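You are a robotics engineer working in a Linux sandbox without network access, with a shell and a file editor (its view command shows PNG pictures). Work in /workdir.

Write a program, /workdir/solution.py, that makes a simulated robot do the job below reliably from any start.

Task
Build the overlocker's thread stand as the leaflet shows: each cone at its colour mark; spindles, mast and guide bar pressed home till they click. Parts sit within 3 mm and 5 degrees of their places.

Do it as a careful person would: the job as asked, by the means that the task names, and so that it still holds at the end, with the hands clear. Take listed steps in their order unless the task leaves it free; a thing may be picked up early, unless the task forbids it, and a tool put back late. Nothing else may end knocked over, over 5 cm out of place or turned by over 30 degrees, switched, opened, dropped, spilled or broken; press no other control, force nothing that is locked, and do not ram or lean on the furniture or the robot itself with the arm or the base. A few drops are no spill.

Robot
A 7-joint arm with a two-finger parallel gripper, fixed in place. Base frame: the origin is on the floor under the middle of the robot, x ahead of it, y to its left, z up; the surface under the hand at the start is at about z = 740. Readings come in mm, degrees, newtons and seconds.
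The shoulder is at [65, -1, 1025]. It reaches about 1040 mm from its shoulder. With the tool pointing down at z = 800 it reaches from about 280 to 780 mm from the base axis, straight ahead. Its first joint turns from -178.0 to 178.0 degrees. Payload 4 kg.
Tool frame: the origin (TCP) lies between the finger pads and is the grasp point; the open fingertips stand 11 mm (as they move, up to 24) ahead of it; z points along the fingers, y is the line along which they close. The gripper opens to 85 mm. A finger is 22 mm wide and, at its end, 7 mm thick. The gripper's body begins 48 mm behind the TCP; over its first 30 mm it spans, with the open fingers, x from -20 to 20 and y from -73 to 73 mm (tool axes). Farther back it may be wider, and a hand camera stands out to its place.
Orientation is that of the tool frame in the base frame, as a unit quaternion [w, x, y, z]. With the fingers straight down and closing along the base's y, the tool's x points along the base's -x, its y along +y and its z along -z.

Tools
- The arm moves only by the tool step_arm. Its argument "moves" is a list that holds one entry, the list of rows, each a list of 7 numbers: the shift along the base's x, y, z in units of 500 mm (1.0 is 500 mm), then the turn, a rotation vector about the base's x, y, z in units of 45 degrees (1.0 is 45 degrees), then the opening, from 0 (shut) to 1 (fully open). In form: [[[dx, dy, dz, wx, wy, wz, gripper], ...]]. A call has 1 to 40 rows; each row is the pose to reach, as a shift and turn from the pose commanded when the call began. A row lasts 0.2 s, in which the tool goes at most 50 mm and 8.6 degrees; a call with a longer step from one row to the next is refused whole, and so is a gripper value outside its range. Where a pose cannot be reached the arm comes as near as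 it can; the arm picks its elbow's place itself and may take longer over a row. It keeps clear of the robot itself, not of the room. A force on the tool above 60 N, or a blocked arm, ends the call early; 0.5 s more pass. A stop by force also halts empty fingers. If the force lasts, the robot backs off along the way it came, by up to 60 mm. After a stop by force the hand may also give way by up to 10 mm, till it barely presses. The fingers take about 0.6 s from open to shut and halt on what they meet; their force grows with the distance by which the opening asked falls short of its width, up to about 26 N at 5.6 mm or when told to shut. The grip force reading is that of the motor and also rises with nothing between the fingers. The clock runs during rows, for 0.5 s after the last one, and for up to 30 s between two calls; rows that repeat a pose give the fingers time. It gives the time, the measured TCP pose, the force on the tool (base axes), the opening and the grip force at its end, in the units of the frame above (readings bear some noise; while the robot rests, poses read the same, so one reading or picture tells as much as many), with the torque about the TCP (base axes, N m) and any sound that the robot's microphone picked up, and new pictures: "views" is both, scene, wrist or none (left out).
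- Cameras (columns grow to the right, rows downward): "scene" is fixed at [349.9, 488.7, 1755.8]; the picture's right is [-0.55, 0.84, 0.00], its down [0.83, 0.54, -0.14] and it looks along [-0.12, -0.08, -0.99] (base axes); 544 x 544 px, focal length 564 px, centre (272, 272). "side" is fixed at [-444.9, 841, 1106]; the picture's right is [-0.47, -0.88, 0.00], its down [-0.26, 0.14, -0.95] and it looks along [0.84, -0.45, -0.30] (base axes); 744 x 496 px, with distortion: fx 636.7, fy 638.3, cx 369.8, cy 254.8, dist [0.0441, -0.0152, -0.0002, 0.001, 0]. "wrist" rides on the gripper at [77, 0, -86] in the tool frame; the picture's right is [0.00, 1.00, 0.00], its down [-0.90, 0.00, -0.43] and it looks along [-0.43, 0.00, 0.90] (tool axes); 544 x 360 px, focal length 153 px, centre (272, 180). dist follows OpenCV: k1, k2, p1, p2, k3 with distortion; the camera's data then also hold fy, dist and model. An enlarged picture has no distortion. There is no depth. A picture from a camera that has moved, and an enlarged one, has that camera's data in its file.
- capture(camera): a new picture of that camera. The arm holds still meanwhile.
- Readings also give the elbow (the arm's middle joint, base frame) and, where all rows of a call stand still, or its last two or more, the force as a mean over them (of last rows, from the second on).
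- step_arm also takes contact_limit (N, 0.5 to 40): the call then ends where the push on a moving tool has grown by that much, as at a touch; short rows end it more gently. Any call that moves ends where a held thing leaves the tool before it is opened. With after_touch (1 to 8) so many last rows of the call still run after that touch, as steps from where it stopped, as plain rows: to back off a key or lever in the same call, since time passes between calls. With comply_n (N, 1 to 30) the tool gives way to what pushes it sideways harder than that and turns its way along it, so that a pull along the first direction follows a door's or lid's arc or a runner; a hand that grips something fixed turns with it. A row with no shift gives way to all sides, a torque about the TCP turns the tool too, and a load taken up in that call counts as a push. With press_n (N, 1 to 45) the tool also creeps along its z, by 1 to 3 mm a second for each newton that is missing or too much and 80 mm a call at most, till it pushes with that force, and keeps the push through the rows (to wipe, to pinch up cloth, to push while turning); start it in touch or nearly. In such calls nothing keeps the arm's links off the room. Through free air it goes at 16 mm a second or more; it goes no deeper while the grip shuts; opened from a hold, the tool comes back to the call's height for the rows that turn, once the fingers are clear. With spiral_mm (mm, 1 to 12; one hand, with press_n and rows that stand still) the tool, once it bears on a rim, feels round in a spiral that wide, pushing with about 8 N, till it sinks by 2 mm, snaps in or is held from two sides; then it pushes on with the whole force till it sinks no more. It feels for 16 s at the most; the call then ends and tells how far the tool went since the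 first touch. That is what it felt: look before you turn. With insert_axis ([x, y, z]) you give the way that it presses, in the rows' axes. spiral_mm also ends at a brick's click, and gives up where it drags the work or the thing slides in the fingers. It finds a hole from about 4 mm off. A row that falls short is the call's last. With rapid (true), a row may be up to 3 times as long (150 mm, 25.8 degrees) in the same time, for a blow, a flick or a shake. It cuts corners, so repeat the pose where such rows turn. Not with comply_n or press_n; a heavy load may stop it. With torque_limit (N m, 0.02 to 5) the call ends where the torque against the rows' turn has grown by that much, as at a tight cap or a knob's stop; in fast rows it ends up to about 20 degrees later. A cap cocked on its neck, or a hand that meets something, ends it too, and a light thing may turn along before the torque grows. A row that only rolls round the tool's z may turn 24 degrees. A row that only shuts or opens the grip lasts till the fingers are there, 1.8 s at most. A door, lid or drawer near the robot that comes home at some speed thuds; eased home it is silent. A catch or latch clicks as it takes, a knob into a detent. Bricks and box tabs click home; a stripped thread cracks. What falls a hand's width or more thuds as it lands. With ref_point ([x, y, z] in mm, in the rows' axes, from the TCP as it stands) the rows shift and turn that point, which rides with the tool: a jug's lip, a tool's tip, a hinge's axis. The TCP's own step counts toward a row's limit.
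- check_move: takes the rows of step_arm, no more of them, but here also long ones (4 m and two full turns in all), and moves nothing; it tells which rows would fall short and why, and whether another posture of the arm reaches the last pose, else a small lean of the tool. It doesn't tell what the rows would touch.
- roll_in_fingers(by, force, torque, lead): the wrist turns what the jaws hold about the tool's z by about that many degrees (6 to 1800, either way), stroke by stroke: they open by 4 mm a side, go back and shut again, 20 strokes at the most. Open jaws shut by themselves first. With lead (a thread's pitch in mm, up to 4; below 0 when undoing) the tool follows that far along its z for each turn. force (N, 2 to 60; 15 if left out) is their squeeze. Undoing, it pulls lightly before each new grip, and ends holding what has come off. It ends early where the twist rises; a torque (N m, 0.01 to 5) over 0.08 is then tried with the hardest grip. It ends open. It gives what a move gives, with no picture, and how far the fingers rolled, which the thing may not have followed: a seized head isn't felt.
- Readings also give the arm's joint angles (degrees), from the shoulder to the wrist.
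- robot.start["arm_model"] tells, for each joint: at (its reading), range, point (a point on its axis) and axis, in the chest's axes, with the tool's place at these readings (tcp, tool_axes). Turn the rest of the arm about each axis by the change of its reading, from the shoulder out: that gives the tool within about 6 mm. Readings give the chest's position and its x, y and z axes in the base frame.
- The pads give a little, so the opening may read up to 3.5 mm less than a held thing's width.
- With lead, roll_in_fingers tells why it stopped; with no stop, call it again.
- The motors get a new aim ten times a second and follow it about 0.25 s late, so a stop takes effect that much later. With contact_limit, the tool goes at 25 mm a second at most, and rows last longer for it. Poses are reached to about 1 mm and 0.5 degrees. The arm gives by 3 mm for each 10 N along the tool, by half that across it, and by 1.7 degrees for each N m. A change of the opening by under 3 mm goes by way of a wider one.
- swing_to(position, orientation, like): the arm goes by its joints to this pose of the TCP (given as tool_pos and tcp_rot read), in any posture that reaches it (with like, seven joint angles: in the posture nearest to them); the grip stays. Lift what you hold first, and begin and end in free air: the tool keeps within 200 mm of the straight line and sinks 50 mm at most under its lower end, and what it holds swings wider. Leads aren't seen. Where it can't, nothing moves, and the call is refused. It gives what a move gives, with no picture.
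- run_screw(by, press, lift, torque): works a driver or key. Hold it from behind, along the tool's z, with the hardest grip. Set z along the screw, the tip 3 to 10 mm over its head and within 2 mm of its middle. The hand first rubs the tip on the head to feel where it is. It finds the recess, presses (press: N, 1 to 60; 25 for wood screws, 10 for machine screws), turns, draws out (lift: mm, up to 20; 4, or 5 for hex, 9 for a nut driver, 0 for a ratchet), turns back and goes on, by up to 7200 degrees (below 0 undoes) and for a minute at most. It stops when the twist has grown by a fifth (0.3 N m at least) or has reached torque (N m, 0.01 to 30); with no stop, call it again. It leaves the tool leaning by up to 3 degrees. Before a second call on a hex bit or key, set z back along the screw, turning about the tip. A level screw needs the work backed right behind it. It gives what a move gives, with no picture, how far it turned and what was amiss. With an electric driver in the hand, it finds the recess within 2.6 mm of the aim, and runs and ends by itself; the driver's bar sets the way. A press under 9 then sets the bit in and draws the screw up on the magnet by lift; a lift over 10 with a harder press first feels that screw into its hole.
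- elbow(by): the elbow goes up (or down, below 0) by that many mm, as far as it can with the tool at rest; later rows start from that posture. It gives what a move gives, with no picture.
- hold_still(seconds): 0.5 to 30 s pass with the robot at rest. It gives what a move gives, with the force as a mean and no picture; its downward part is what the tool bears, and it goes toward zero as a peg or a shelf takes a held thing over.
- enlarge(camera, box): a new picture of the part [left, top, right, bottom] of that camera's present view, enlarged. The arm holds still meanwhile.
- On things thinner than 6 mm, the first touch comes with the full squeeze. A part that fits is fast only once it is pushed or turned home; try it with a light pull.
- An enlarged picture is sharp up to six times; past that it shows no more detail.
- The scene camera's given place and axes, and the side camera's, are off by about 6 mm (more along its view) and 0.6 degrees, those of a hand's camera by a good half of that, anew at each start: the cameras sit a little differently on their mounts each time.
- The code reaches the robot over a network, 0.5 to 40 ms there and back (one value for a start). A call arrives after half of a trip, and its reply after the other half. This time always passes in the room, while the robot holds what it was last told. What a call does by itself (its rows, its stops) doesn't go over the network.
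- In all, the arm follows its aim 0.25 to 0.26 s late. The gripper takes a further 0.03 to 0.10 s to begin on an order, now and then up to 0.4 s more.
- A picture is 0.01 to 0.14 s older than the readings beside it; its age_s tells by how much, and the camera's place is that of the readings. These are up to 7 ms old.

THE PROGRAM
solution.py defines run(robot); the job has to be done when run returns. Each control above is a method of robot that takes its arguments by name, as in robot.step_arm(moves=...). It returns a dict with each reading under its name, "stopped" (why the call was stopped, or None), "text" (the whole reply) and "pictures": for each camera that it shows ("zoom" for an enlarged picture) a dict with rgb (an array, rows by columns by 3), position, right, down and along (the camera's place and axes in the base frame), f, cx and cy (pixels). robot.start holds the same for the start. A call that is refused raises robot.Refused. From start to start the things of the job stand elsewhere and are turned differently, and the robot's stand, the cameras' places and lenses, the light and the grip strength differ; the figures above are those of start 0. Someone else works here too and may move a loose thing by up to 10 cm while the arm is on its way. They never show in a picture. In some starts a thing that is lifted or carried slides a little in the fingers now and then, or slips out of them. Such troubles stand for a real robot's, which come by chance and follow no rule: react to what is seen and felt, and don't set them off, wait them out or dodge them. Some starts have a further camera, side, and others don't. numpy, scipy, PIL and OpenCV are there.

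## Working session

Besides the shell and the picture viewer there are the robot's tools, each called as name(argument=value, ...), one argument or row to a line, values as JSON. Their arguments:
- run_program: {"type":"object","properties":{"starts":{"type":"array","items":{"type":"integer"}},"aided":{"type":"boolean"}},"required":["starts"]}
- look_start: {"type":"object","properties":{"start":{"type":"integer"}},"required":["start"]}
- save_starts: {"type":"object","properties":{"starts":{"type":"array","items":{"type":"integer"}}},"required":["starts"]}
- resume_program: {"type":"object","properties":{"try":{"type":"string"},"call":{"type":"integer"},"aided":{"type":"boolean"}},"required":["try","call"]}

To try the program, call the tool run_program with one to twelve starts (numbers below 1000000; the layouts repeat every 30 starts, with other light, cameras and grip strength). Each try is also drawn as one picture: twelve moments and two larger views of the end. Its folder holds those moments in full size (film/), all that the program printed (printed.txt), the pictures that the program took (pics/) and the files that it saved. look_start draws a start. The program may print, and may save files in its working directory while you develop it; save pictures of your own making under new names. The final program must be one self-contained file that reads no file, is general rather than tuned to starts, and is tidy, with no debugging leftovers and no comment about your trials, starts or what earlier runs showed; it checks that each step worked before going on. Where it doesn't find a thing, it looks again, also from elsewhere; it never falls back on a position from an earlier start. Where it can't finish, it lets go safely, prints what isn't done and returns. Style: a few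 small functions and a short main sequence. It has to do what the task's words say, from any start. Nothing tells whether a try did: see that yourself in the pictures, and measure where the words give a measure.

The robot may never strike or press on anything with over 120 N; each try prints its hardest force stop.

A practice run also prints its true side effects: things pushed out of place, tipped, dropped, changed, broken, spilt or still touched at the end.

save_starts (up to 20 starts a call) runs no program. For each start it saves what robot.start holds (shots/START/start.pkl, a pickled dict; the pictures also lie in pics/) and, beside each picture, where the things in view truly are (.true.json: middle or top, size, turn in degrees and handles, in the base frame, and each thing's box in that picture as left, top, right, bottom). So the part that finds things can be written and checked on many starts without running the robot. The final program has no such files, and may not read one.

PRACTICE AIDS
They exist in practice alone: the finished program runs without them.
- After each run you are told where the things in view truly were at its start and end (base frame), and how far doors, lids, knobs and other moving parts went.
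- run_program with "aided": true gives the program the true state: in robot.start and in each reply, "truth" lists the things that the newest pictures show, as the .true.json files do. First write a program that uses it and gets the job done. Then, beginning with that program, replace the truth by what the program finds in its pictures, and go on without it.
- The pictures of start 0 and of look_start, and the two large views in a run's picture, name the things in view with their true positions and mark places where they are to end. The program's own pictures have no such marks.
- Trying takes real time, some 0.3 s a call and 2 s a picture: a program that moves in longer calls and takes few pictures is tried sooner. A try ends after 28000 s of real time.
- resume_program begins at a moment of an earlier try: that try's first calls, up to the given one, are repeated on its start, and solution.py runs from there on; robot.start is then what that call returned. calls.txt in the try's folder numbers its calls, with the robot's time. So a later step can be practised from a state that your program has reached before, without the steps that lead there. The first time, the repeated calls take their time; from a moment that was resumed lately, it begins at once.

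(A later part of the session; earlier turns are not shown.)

```bash
cd /workdir && wc -l src/*.py && cat src/70_steps.py
```

```text
   93 src/10_geometry.py
   98 src/20_shapes.py
   50 src/30_hand.py
  204 src/40_vision.py
  114 src/50_arm.py
  585 src/60_bench.py
  583 src/70_steps.py
   70 src/90_main.py
 1797 total
# ---------------------------------------------------------------- picking and placing

@dataclass
class Handling:
    grips: tuple        # (the fingertips' height over the part's foot, its width there), the best first
    depth: float        # how far up the finger pads the grip's middle lies
    entry: float        # the foot's height over the table where it first meets what takes it
    seat: float         # the foot's height when the part is home
    clicks: bool = False


SPINDLE_TOP, MAST_TOP = 86, 262
HANDLING = {
    'spindle': Handling(((38, 10), (48, 10), (22, 10), (2, 10)), 15, BASE_TOP, 12, clicks=True),
    'pad': Handling(((1.5, 54),), 6.5, SPINDLE_TOP, BASE_TOP),
    'adapter': Handling(((2, 38),), 11, SPINDLE_TOP, BASE_TOP + 8),
    'cone': Handling(((58, 44), (68, 43), (78, 41), (35, 48)), 8, SPINDLE_TOP, BASE_TOP + 8),
    'mast': Handling(((170, 14), (120, 14), (70, 14), (225, 14), (20, 14)), 5, BASE_TOP, 12, clicks=True),
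    'bar': Handling(((11.3, 32),), 7, MAST_TOP, MAST_TOP - 10, clicks=True),
}
# A squat part that is let go with a slight lean rights itself.
SET_DOWN_LEANS = {'spindle': (90,), 'pad': (0, 35), 'adapter': (0, 30, 40, 106), 'cone': (0, 94), 'mast': (90,),
                  'bar': (0, 30, 40, 90)}
FAR = 870   # beyond this the arm has so few ways to hold its hand that they are tried in finer steps
PRESS = 11
NUDGES = ((0, 0), (0, 0), (0, 1.3), (0, -1.3), (1.3, 0), (-1.3, 0), (0, 2.6), (0, -2.6))


@dataclass
class Grasp:
    thing: Thing
    at: np.ndarray      # the tool's pose in the frame of the part as it was seen
    hold: np.ndarray    # the part's pose in the tool frame, turned as it is to be built in
    width: float
    play: float         # by how much the open fingers are wider than the part
    dislike: float
    firm: bool = True   # good enough to lift the part by

    @property
    def tool(self):
        return self.thing.place @ self.at


def grasp_pose(point, low, depth, width, heading, tilt):
    """The tool's pose with the fingertips' lowest corner at height low and the pads centred on a point's vertical."""
    t = np.radians(abs(tilt)) + 1e-6
    inset = (min(depth / np.tan(t), 22 / np.cos(t) - depth * np.tan(t)) - depth * np.tan(t)) / 2
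    side = 1 if tilt >= 0 else -1
    T = hand_pose((*point[:2], low), heading, tilt) @ pose((11 * side, 0, -fingertip(width)))
    return pose(-side * inset * np.cross(Z, T[:3, 1])) @ T


def standing_grips(thing, height, width, way):
    """(tool pose, width, dislike) for taking a part that stands about upright, that far from the shoulder."""
    frame = tipped(thing.place[:3, 3], bearing(thing.place[:3, 2]), lean(thing.place))
    frame = frame @ pose(turn=-bearing(frame[:3, 0]) * Z)
    twists = range(-165, 166, 15) if thing.shape.round else bearing(thing.place[:3, 1]) - bearing(way) + np.r_[0, 180]
    choices = set(itertools.product(twists, range(-30, 51, 5)))
    if thing.shape.round and norm(way) > FAR:
        choices |= set(itertools.product(np.arange(-50, 51, 2.5), range(30, 66, 5)))
    for twist, tilt in sorted(choices):
        T = frame @ grasp_pose((0, 0), height, HANDLING[thing.kind].depth, width, bearing(way) + twist, tilt)
        yield T, width, 0.15 * abs(tilt - 15) + 0.03 * abs(wrap(twist))


def lying_grips(thing, height, width, _):
    """(tool pose, width, dislike) for taking a part that lies, with the fingers slanted along its axis."""
    point = apply(thing.place, (height + HANDLING[thing.kind].depth) * Z)
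    for heading, tilt in itertools.product(bearing(thing.place[:3, 2]) + np.r_[0, 180], (-30, -20, 0, 15, 30)):
        across = abs(hand_pose(point, heading, tilt)[:3, 1] @ thing.place[:3, :3])
        width = width if thing.shape.round else thing.shape.size[np.argmax(across)]
        sink = min(10, thing.shape.size[:2].min() / 2 - 1.5)
        yield grasp_pose(point, point[2] - sink, sink + 1.5, width, heading, tilt), width, 0.15 * abs(tilt + 30)


def edgewise_grips(thing, height, width, _):
    """(tool pose, width, dislike) for taking the guide bar by its hub, endwise or across, where it lies on its side."""
    for turn, slant in itertools.product((0, 180), (5, 20, 30)):
        t, heading = np.radians(slant), bearing(thing.place[:3, 2]) + turn
        point = apply(thing.place, (height + 11 / np.cos(t)) * Z)
        yield grasp_pose(point, point[2] - 7.5, 22 * np.sin(t), width, heading, slant if turn else -slant), width, t
        yield grasp_pose(thing.middle, thing.middle[2] - 3, 8, 20, heading + 90, slant - 5), 20, t


def lengthwise_grips(thing):
    """(tool pose, width, dislike) for taking a short part by its two ends, where it lies close along something."""
    (width, _, length), axis = thing.shape.size, thing.place[:3, 2]
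    frame = pose(thing.middle, (lean(thing.place) - 90) * unit(np.cross(Z, axis)))
    for side, tilt, inset in itertools.product((-90, 90), (-25, -10, -2, 2, 10, 25), (0.1, 0.35)):
        T = frame @ hand_pose(-min(7, width / 2 - 1.5) * Z, bearing(axis) + side, tilt)
        yield T @ pose((np.sign(tilt) * (11 - inset * width), 0, -fingertip(length))), length, 14 - 10 * inset


def has_failed(bench, T):
    """How often a grasp much like this one did not work out."""
    return sum(norm((T - bad)[:3, 3]) < 20 and abs(T[:3, 1] @ bad[:3, 1]) > 0.8 for bad in bench.failed)


def grasps(bench, thing, flipped=False):
    """The ways to take a thing; a spindle that lies may go in with either end."""
    seen = Thing(thing.kind, thing.place @ thing.shape.end_for_end()) if flipped else thing
    grips = standing_grips if lean(thing.place) < 45 else edgewise_grips if thing.kind == 'bar' else lying_grips
    ways = [(T, width, dislike + 3 * rank) for rank, grip in enumerate(HANDLING[thing.kind].grips)
            for T, width, dislike in grips(seen, *grip, thing.middle - bench.arm.shoulder)]
    if thing.kind in ('spindle', 'adapter') and 85 < lean(thing.place) < 110 and not flipped:
        ways += lengthwise_grips(thing)
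    for T, width, dislike in ways:
        at = inv(seen.place) @ T
        spin = bearing(at[:3, 1]) if thing.shape.round else 180 * (at[0, 1] < 0)
        dislike += 15 * has_failed(bench, T)
        for play in (min(14, 85 - width), 7):
            yield Grasp(thing, inv(thing.place) @ T, inv(at) @ pose(turn=spin * Z), width, play, dislike + 14 - play)
    if thing.kind == 'spindle' and lean(thing.place) > 45 and not flipped:
        yield from grasps(bench, thing, flipped=True)


def pinches(bench, thing):
    """The ways to get a lying part between the fingers at all, however askew; the deepest first."""
    skin, (width, _, length) = apply(thing.place, thing.shape.skin()), thing.shape.size
    headings = bearing(thing.place[:3, 2]) + np.array(sorted(range(0, 360, 15), key=lambda a: abs(wrap(4 * a))))
    for sink, share, heading in itertools.product((0.3, 0.1, -0.04), (0.5, 0.25, 0.75), headings):
        point = apply(thing.place, share * length * Z)
        along, across, _ = apply(inv(hand_pose(point, heading, 0)), skin).T
        across = across[abs(along) < 22]
        span = 2 * round(np.ptp(across) / 2)
        for tilt, inset in itertools.product((0, 20, -15, 40), (0, -8.5, 8.5, -11, 11)) if span < 80 else ():
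            T = grasp_pose(point, point[2] - sink * width, max(sink * width, 0) + 2, span, heading, tilt)
            T = T @ pose((inset, (across.min() + across.max()) / 2, 0))
            if not (tilt and inset) and has_failed(bench, T) < 2:
                yield Grasp(thing, inv(thing.place) @ T, inv(T) @ thing.place, span, 6, 0, firm=False)


def overhead(bench, T, hold):
    """About where the tool will be when it carries a part over everything, above T."""
    hang = max(27, -(T[:3, :3] @ hold[:3, 3])[2])
    return raised(T, max(40, bench.safe_height() - 27 + hang - T[2, 3]))


def strain(bench, T, hold):
    """How much the arm dislikes working at T: a straight or upturned wrist is a last resort."""
    ends = T, overhead(bench, T, hold)
    return next((cost for bend, cost in ((15, 0), (-60, 20 * (lean(T) > 125)))
                 if all(bench.arm.reaches(end, bend) for end in ends)), np.inf)


def best_placing(bench, thing, hold, width, target):
    """(merit, the hand's clearance, the part's turn) for the best way to bring a held part to a target pose."""
    options = []
    for turn in np.arange(-165, 181, 15) if thing.shape.round else (0, 180):
        T = target @ pose(turn=turn * Z) @ inv(hold)
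        cost = strain(bench, T, hold) if -35 < hand_tilt(T) < 75 and abs(T[2, 1]) < 0.3 else np.inf
        if cost < np.inf:
            room = bench.clearance(apply(T, hand_points(width + 7)), thing)
            options.append((min(room, 10) - 30 * (room < 0) - 0.02 * abs(turn) - cost, room, turn))
    return max(options, default=(-99, -99, 0))


def grasp_room(bench, grasp):
    return bench.clearance(apply(grasp.tool, hand_points(grasp.width + grasp.play)), grasp.thing)


def plan(bench, things, target, least=3):
    """The grasp that leaves most room, both where the part is and where it goes; None if there is too little."""
    best, merit, placings = None, -np.inf, {}
    for grasp in (g for thing in things for g in sorted(grasps(bench, thing), key=lambda g: g.dislike)):
        cost = grasp.dislike + (strain(bench, grasp.tool, grasp.hold) if 20 - grasp.dislike > merit else 0)
        room = grasp_room(bench, grasp) if 20 - cost > merit else least
        if room > least:
            key = tuple(grasp.hold.round(1).flat)
            if key not in placings:
                placings[key] = best_placing(bench, grasp.thing, grasp.hold, grasp.width, target)
            if placings[key][1] > least and min(room, 10) + placings[key][0] - cost > merit:
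                best, merit = grasp, min(room, 10) + placings[key][0] - cost
    return best


def plan_move(bench, thing, will_do):
    """A grasp and a free spot that will do for setting a part down elsewhere."""
    if any(strain(bench, g.tool, g.hold) < np.inf and grasp_room(bench, g) > 3 for g in grasps(bench, thing)):
        for angle in SET_DOWN_LEANS[thing.kind]:
            for spot in bench.free_spots(thing, angle) if angle < lean(thing.place) + 30 else []:
                grasp = plan(bench, [thing], spot)
                if grasp and will_do(spot):
                    return grasp, spot
    return None


def plan_own_move(bench, thing, target):
    """A grasp and a free spot that leave a part more upright, or such that it can be righted or go to its target."""
    def is_righted(spot):
        return lean(spot) < lean(thing.place) - 30

    def leads_on(spot):
        then, moved = bench.changed([thing]), Thing(thing.kind, spot)
        return plan(then, [moved], target) or lean(spot) > 45 and plan_move(then, moved, is_righted)

    return plan_move(bench, thing, lambda spot: is_righted(spot) or leads_on(spot))


def plan_drag(bench, thing):
    """A pinch and a place for sliding a lying part away from what cannot be moved, and toward the table's middle."""
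    skin = apply(thing.place, thing.shape.skin())
    fixed = bench.changed([t for t in bench.things if not t.built and t.kind != 'block'])

    def merit(shift):
        away = norm((thing.middle + shift - apply(bench.base.place, -120 * Y))[:2])
        return min(fixed.clearance((skin + shift) * (1, 1, 0) + (bench.room[2, 3] + 10) * Z), 25) - 0.15 * away

    def is_free(points, shift, least):
        return all(bench.clearance(points + share * shift, thing) > least for share in (1, 0.67, 0.33))

    shifts = [apply(pose(turn=turn * Z), by * X) for turn in range(0, 360, 30) for by in (15, 30, 60)]
    shifts = [s for s in sorted(shifts, key=merit, reverse=True) if merit(s) > merit(0) + 4 and is_free(skin, s, -3)]
    for pinch in pinches(bench, thing) if shifts and lean(thing.place) > 45 else ():
        if all(bench.arm.reaches(raised(pinch.tool, by)) for by in (0, 160)):
            hand = apply(pinch.tool, np.vstack([hand_points(pinch.width + pinch.play - by) for by in (0, 8)]))
            for shift in shifts if bench.clearance(hand, thing) > 1.5 * (1 + has_failed(bench, pinch.tool)) else ():
                if is_free(hand, shift, 1.5) and bench.arm.reaches(pose(shift) @ pinch.tool):
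                    return pinch, pose(shift) @ thing.place
    return None


def plan_room(bench, thing, target, rough=False):
    """The move that frees a part which is hemmed in or lies awkwardly: its own, or that of another in its way."""
    def in_the_way(other):
        return (other.top - bench.room[2, 3] + 40) / (other.gap(thing.middle[None] * (1, 1, 0))[0].clip(0) + 25)

    def own_move(then):
        return plan_drag(then, thing) if rough else plan_own_move(then, thing, target)

    def frees(gone, come=()):
        then = bench.changed(gone, come)
        return plan(then, [thing], target) or own_move(then)

    def moves():
        yield own_move(bench)
        others = [t for t in bench.things if t is not thing and t.quality and not t.built
                  and t.kind not in ('block', 'spindle')]
        others, enough = sorted(others, key=in_the_way, reverse=True)[:4], []
        for group in (group for count in (1, 2, 3, 4) for group in itertools.combinations(others, count)):
            if not any(fewer < set(group) for fewer in enough) and frees(group):
                enough.append(set(group))
                for other in group:
                    yield plan_move(bench, other, lambda spot: frees(group, [Thing(other.kind, spot)]))

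    return first(moves())


def look_round(bench, grasp):
    """From well above a part, looks whether it is still there and still free."""
    thing = grasp.thing
    picture = bench.arm.look(thing.middle * (1, 1, 0) + circle(190, bench.room[2, 3])[:, 0])
    bench.notice(picture, thing.middle, (140, 140), ('pad', 'adapter', 'cone'))
    if thing not in bench.things:
        raise Trouble(f'the {thing.kind} is no longer where it was')
    if grasp_room(bench, grasp) < -1:
        raise Trouble(f'something is in the way beside the {thing.kind}')


def aim_at(bench, thing):
    """From just above a part, measures its place, or that of the block in which it stands."""
    guide = (thing.kind == 'spindle' and not thing.astray and first(bench.of('block'))) or thing
    along, before = [t for t in bench.of('spindle') if guide is not thing and not t.astray], guide.place
    picture = bench.arm.look(apply(guide.place, guide.shape.corners() + 15 * np.sign(guide.shape.corners() - Z)))
    if thing.astray:
        skin = apply(thing.place, thing.shape.skin())
        share = picture.shows(skin).mean()
        picture.screens.append(bench.base.screen)
        if picture.shows(skin).mean() < 0.6 * share:    # the base hides it; it was measured from the side
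            return
    seen = bench.see_again(picture, guide)
    print('  aim', thing.kind, round(guide.quality, 2), (guide.place - before)[:3, 3])  #dbg
    for spindle in along:
        spindle.place, spindle.quality = guide.place @ inv(before) @ spindle.place, guide.quality
    if not seen:
        raise Trouble(f'the {thing.kind} is no longer where it was')


def close_on(bench, grasp):
    """Comes down on a part, looking on the way whether it is still there, and shuts the fingers."""
    arm, thing = bench.arm, grasp.thing
    over = thing.top - grasp.tool[2, 3] + 32
    bench.straighten_arm()
    bench.failed.append(grasp.tool)    # till it is known to hold the part
    arm.opening = grasp.width + grasp.play
    print('  pick', thing.kind, apply(inv(bench.base.place), thing.middle), 'tilt', round(hand_tilt(grasp.tool)), 'twist', round(arm.twist(grasp.tool)), 'w', grasp.width, grasp.play, 'room', round(grasp_room(bench, grasp)))  #dbg
    bench.travel(raised(grasp.tool, max(over + 25, bench.safe_height() - grasp.tool[2, 3])))
    look_round(bench, grasp)
    bench.travel(raised(grasp.tool, over + 25))
    aim_at(bench, thing)
    arm.settle(drawn_up(grasp.tool, over))
    thing.quality = 0
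    if arm.follow([pose((grasp.tool - arm.tool)[:3, 3]) @ arm.aim], contact_limit=5):
        raise Trouble(f'the fingers met something beside the {thing.kind}')
    arm.settle(grasp.tool)
    bench.grasp = grasp
    arm.grip(0)
    print('  gripped', arm.width, arm.force, arm.reply['grasp_force'], arm.reply['joint angles'])  #dbg


def pick(bench, grasp):
    """Takes up a part; one that has fallen into its hole is pressed home there instead."""
    arm, thing = bench.arm, grasp.thing
    close_on(bench, grasp)
    if thing.kind == 'mast' and abs(arm.width - (24 - grasp.width)) < 2:    # it lies on its other face
        grasp.width, grasp.hold = 24 - grasp.width, grasp.hold @ pose(turn=90 * Z)
    check_grip(bench)
    bench.failed.pop()
    bench.held, bench.hold = thing, inv(arm.tool) @ grasp.tool @ grasp.hold
    bench.things.remove(thing)
    socket = bench.socket(thing) if HANDLING[thing.kind].clicks else None
    if socket is not None and seat(bench, arm.tool) == 'home':
        thing.place, thing.built = socket, True
        let_go(bench)
    else:
        arm.follow([raised(arm.aim, 25)], step=8)
        check_grip(bench)


def check_grip(bench):
    if not -5.5 < bench.arm.width - bench.grasp.width < 3.5:
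        raise Trouble(f'the {bench.grasp.thing.kind} is not firmly in the fingers')


def measure_hold(bench):
    """Looks how the part sits in the fingers; if it isn't as it was, tries the ways it can have slid."""
    arm, shape = bench.arm, bench.held.shape
    check_grip(bench)
    frame = apply(arm.tool @ bench.hold, shape.corners() + 8 * np.sign(shape.corners() - Z))
    picture = arm.look(frame)

    def refit(hold):
        x, quality, shown = fit([picture], shape, lambda x, p: (p.camera, arm.tool @ pose(x[:3], x[3:]) @ hold),
                                (2, 1, 2, 0.5, 1.5, 0.5), 3)
        hold = pose(x[:3], x[3:]) @ hold
        slide = arm.tool @ hold @ inv(bench.hold) - arm.tool
        doubt = (norm(slide[:3, 3] * (60 / bench.grasp.width, 60 / bench.grasp.width, 1))
                 + 3 * norm(rotvec(hold @ inv(bench.hold))))
        return quality * min(1, shown / 0.4) - 0.004 * doubt, hold

    quality, hold = refit(bench.hold)
    first = quality  #dbg
    if quality < 0.76:
        picture, down = arm.look(np.vstack([frame, frame - 30 * Z])), -arm.tool[2, :3]
        slides = itertools.product(np.arange(-5, 31, 2.5), (-4, 0, 4), (-10, -4, 0, 4, 10))
        quality, hold = max((refit(pose(fall * down + side * np.cross(Y, down) + 15 * Z, pitch * Y) @ pose(-15 * Z)
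                                   @ bench.hold) for fall, side, pitch in slides), key=lambda attempt: attempt[0])
    E = hold @ inv(bench.hold)  #dbg
    print('  hold', E[:3, 3], rotvec(E), round(first, 2), round(quality, 2), arm.width, 'SLID' * bool(norm(E[:3, 3]) > 3))  #dbg
    if quality < 0.5:
        raise Trouble(f'it is not clear how the {bench.held.kind} sits in the fingers')
    bench.hold = hold


def foot_height(bench):
    return (bench.arm.tool @ bench.hold)[2, 3] - bench.room[2, 3]


def lower(bench):
    """Lowers the held part till it meets something, slowly at the way in and at the seat."""
    arm, how, now = bench.arm, HANDLING[bench.held.kind], foot_height(bench)
    heights = np.r_[how.entry + 3:how.entry - 6:-1.3, how.entry - 6:how.seat + 3:-5, how.seat + 3:how.seat - 8:-1.3]
    arm.follow([raised(arm.aim, height - now) for height in heights if height < now], contact_limit=4)
    print('  down', (inv(bench.base.place) @ arm.tool @ bench.hold)[:3, 3], arm.force)  #dbg
    check_grip(bench)


def press(bench, goal):
    """Presses the held part down till it clicks or sinks, keeping the yielding arm over the goal, and eases off."""
    arm, start, eased = bench.arm, foot_height(bench), bench.arm.aim
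    for _ in range(16):
        if arm.clicked or foot_height(bench) < start - 4:
            break
        if norm(arm.force) > PRESS:
            arm.follow([eased] * 3, step=3)
            break
        arm.follow([pose(0.6 * (goal - arm.tool)[:3, 3] * (1, 1, 0) - 1.4 * Z) @ arm.aim])
    print('  press', _, (inv(bench.base.place) @ arm.tool @ bench.hold)[:3, 3], arm.force)  #dbg
    check_grip(bench)


def seat(bench, goal):
    """Lowers and presses the held part, and lifts it out again unless it went home: 'home', 'loose' or 'missed'."""
    arm, how = bench.arm, HANDLING[bench.held.kind]

    def is_deep():
        return foot_height(bench) < how.seat + 2.5

    def is_home():
        return arm.clicked if how.clicks else is_deep()

    arm.clicked = False
    for _ in range(3):
        lower(bench)
        met = foot_height(bench)
        if not is_home():
            press(bench, goal)
        if is_home():
            return 'home'
        if foot_height(bench) > met - 4:
            break
    deep = is_deep()
    held_fast = arm.follow([raised(arm.aim, how.entry + 10 - foot_height(bench))], step=3, contact_limit=6)
    if how.entry == BASE_TOP and 1.5 < abs(met - how.entry) < 5:
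        sight = (bench.hold - arm.mount)[:3, 3]
        bench.hold = pose(sight * (how.entry - met) / (arm.tool[2, :3] @ sight)) @ bench.hold
    return 'home' if held_fast and (deep or arm.clicked) else 'loose' if deep else 'missed'


def insert(bench, slot):
    """Brings the held part to its place and puts it in, feeling for the way."""
    arm, thing, grasp = bench.arm, bench.held, bench.grasp
    how, outcomes = HANDLING[thing.kind], []

    def placing():
        _, room, turn = best_placing(bench, thing, bench.hold, grasp.width, bench.seat(thing.kind, slot))
        if room < -1:
            raise Trouble(f'the hand has no room to put the {thing.kind} in')
        return turn

    def at(height, x=0, y=0):
        return bench.base.place @ pose((slot + x, y, height), turn * Z) @ inv(bench.hold)

    plain = {'spindle': (np.sign(slot) * 87 - slot, 0), 'mast': (0, -20)}.get(thing.kind, (0, 0))
    turn = placing()
    bench.travel(arm.within_reach(overhead(bench, at(how.entry, 0, -100), bench.hold)))
    bench.find_base()
    bench.travel(at(how.entry + 30, *plain))
    print('  joints', arm.reply['joint angles'], 'turn', turn)  #dbg
    for nudge in NUDGES:
        measure_hold(bench)
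        placing()
        arm.follow([at(how.entry + 30), at(how.entry + 10)])
        if not bench.check_base(slot, 0.6):
            raise Trouble('the base is no longer where it was')
        arm.settle(at(how.entry + 4, *nudge))
        outcomes.append(seat(bench, at(how.seat, *nudge)))
        if 'home' in outcomes:
            thing.place = bench.seat(thing.kind, slot)
            return
        arm.follow([at(how.entry + 30), at(how.entry + 30, *plain)])
        if outcomes.count('loose') == 2 and lean(thing.place) > 45:
            bench.hold, grasp.hold = (hold @ thing.shape.end_for_end() for hold in (bench.hold, grasp.hold))
            raise Trouble(f'this end of the {thing.kind} does not click')
    raise Trouble(f'the {thing.kind} does not go in')


def set_down(bench, place):
    """Lowers the held part to a pose on the table till it touches, and lets go."""
    arm, thing = bench.arm, bench.held
    bench.travel(raised(place, 45) @ inv(bench.hold))
    with contextlib.suppress(Trouble):
        measure_hold(bench)
    arm.settle(raised(place, 45) @ inv(bench.hold))
    arm.follow([raised(arm.aim, -60)], step=4, contact_limit=4)
    print('  set down', thing.kind, thing.shape.bottom(arm.tool @ bench.hold) - bench.room[2, 3])  #dbg
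    thing.place = place
    let_go(bench)


def let_go(bench):
    """Opens the fingers a little and lifts them clear of the part."""
    arm, thing = bench.arm, bench.held
    arm.follow([arm.tool])
    if lean(thing.place) > 45 and thing.shape.round:
        arm.grip(arm.width + 3.5)
        arm.call('hold_still', seconds=2)    # it comes to rest between the fingers instead of rolling off
    arm.grip(arm.width + 8)
    bench.things.append(thing)
    bench.held, thing.quality = None, 1
    arm.follow([drawn_up(arm.aim, max(30, thing.top + 45 - arm.tool[2, 3]))], step=15)


def drag(bench, pinch, place):
    """Slides a lying part over the table toward a place, as far as it goes freely."""
    arm, thing = bench.arm, pinch.thing
    close_on(bench, pinch)
    bench.hold = inv(arm.tool) @ thing.place
    arm.follow([pose((place - thing.place)[:3, 3] * (1, 1, 0) + Z) @ arm.aim], step=5, contact_limit=5)
    print('  dragged', apply(inv(bench.base.place), arm.tool[:3, 3]), arm.width, arm.force, arm.reply['stopped'])  #dbg
    bench.things.remove(thing)
    bench.held, thing.place = thing, arm.tool @ bench.hold
    let_go(bench)


def sits_at(thing, place):
    off = inv(place) @ thing.place
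    return norm(off[:2, 3]) < 3 and abs(off[2, 3]) < 5 and lean(off) < 5


def is_seen_in_place(bench, thing):
    picture = bench.arm.look(apply(thing.place, thing.shape.corners() * 1.15))
    place, quality = fit_free([picture], thing.shape, thing.place, 1.5, 3)
    print('  seat', (inv(thing.place) @ place)[:3, 3], round(lean(place), 1), round(quality, 2))  #dbg
    return quality > 0.55 and sits_at(thing, place)


def choose_move(bench, things, target):
    """The most careful next grasp toward getting one of these parts, and where it puts a part aside, if it does."""
    grasp = plan(bench, [t for t in things if t.astray], target) or plan(bench, things, target)
    move = (grasp, None) if grasp else first(plan_room(bench, thing, target) for thing in things)
    if not move:
        grasp = plan(bench, things, target, least=0)
        if not grasp or has_failed(bench, grasp.tool):
            move = first(plan_room(bench, thing, target, rough=True) for thing in things)
    return move or (grasp, None)


def fetch(bench, wanted):
    """Takes up a part so that it can go to its place; first makes room for that if need be."""
    for _ in range(9):
        bench.find_strays()
        things = bench.find(wanted)
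        grasp, spot = choose_move(bench, things, wanted.place)
        if not grasp:
            break
        thing = grasp.thing
        if spot is not None: print('  ASIDE' if grasp.firm else '  DRAG', thing.kind, thing.colour, apply(inv(bench.base.place), spot[:3, 3]), round(lean(spot)), round(bearing((inv(bench.base.place) @ spot)[:3, 2])))  #dbg
        if grasp.firm:
            pick(bench, grasp)
            if spot is None or thing.built:
                return thing
            set_down(bench, spot @ pose(turn=best_placing(bench, thing, bench.hold, grasp.width, spot)[2] * Z))
        else:
            drag(bench, grasp, spot)
        if thing in things:
            thing.quality = 0
    for thing in things:
        thing.quality = 0
    raise Trouble(f'the hand has no room to take the {wanted.kind}')


def is_done(bench, kind, slot):
    return any(sits_at(t, bench.seat(kind, slot)) for t in bench.of(kind, built=True))


def build_in(bench, kind, slot, colour):
    """One step of the leaflet: a part goes to its place, and is heard or seen to be there."""
    print('STEP', (kind, slot, colour), ' '.join(f'{t.kind[:2]}{t.colour if t.colour is not None else ""}{"" if t.quality else "?"}' for t in sorted(bench.things, key=lambda t: t.kind) if not t.built))  #dbg
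    wanted, clicks = Thing(kind, bench.seat(kind, slot), colour=colour), HANDLING[kind].clicks
    while not is_done(bench, kind, slot):
        thing = next((t for t in bench.find(wanted) if not clicks and sits_at(t, wanted.place)), None)
        if not thing:
            thing = fetch(bench, wanted)
            if thing.built:
                continue
            insert(bench, slot)
            let_go(bench)
            if not clicks and not is_seen_in_place(bench, thing):
                thing.quality = 0
                raise Trouble(f'the {kind} is not seen in its place')
        thing.place, thing.built = bench.seat(kind, slot), True


def is_entered(bench):
    """Whether the held part is already in its hole or on its post."""
    foot, kind = bench.arm.tool @ bench.hold, bench.held.kind
    return foot_height(bench) < HANDLING[kind].entry and any(norm((foot - T)[:2, 3]) < 15 for T in bench.seats(kind))


def recover(bench):
    """Gets the hand empty and clear after a mishap: a part stays where it has entered, or goes back to where it was."""
    arm, thing = bench.arm, bench.held
    print('  recover', arm.width, apply(inv(bench.base.place), arm.tool[:3, 3]), arm.reply['stopped'])  #dbg
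    for post in bench.of('spindle', built=True) + bench.of('mast', built=True):
        if arm.popped and norm((post.place - arm.tool)[:2, 3]) < 35:
            post.built, post.quality, post.astray = False, 0, True
    arm.popped = False
    arm.come_to_rest()
    if thing and arm.opening == 0 and not is_entered(bench):
        bench.failed.append(bench.grasp.tool)
        if arm.cramped:
            bench.straighten_arm()
        set_down(bench, bench.grasp.tool @ bench.grasp.hold)
    elif thing:
        thing.place, thing.astray, bench.held = pose((*arm.tool[:2, 3], bench.room[2, 3])), True, None
        bench.things.append(thing)
    if arm.opening == 0:
        arm.grip(max(arm.width, bench.grasp.width) + 8)
    arm.follow([raised(arm.aim, max(0, bench.safe_height() - arm.aim[2, 3]))], step=15)
    arm.grip(85)
```

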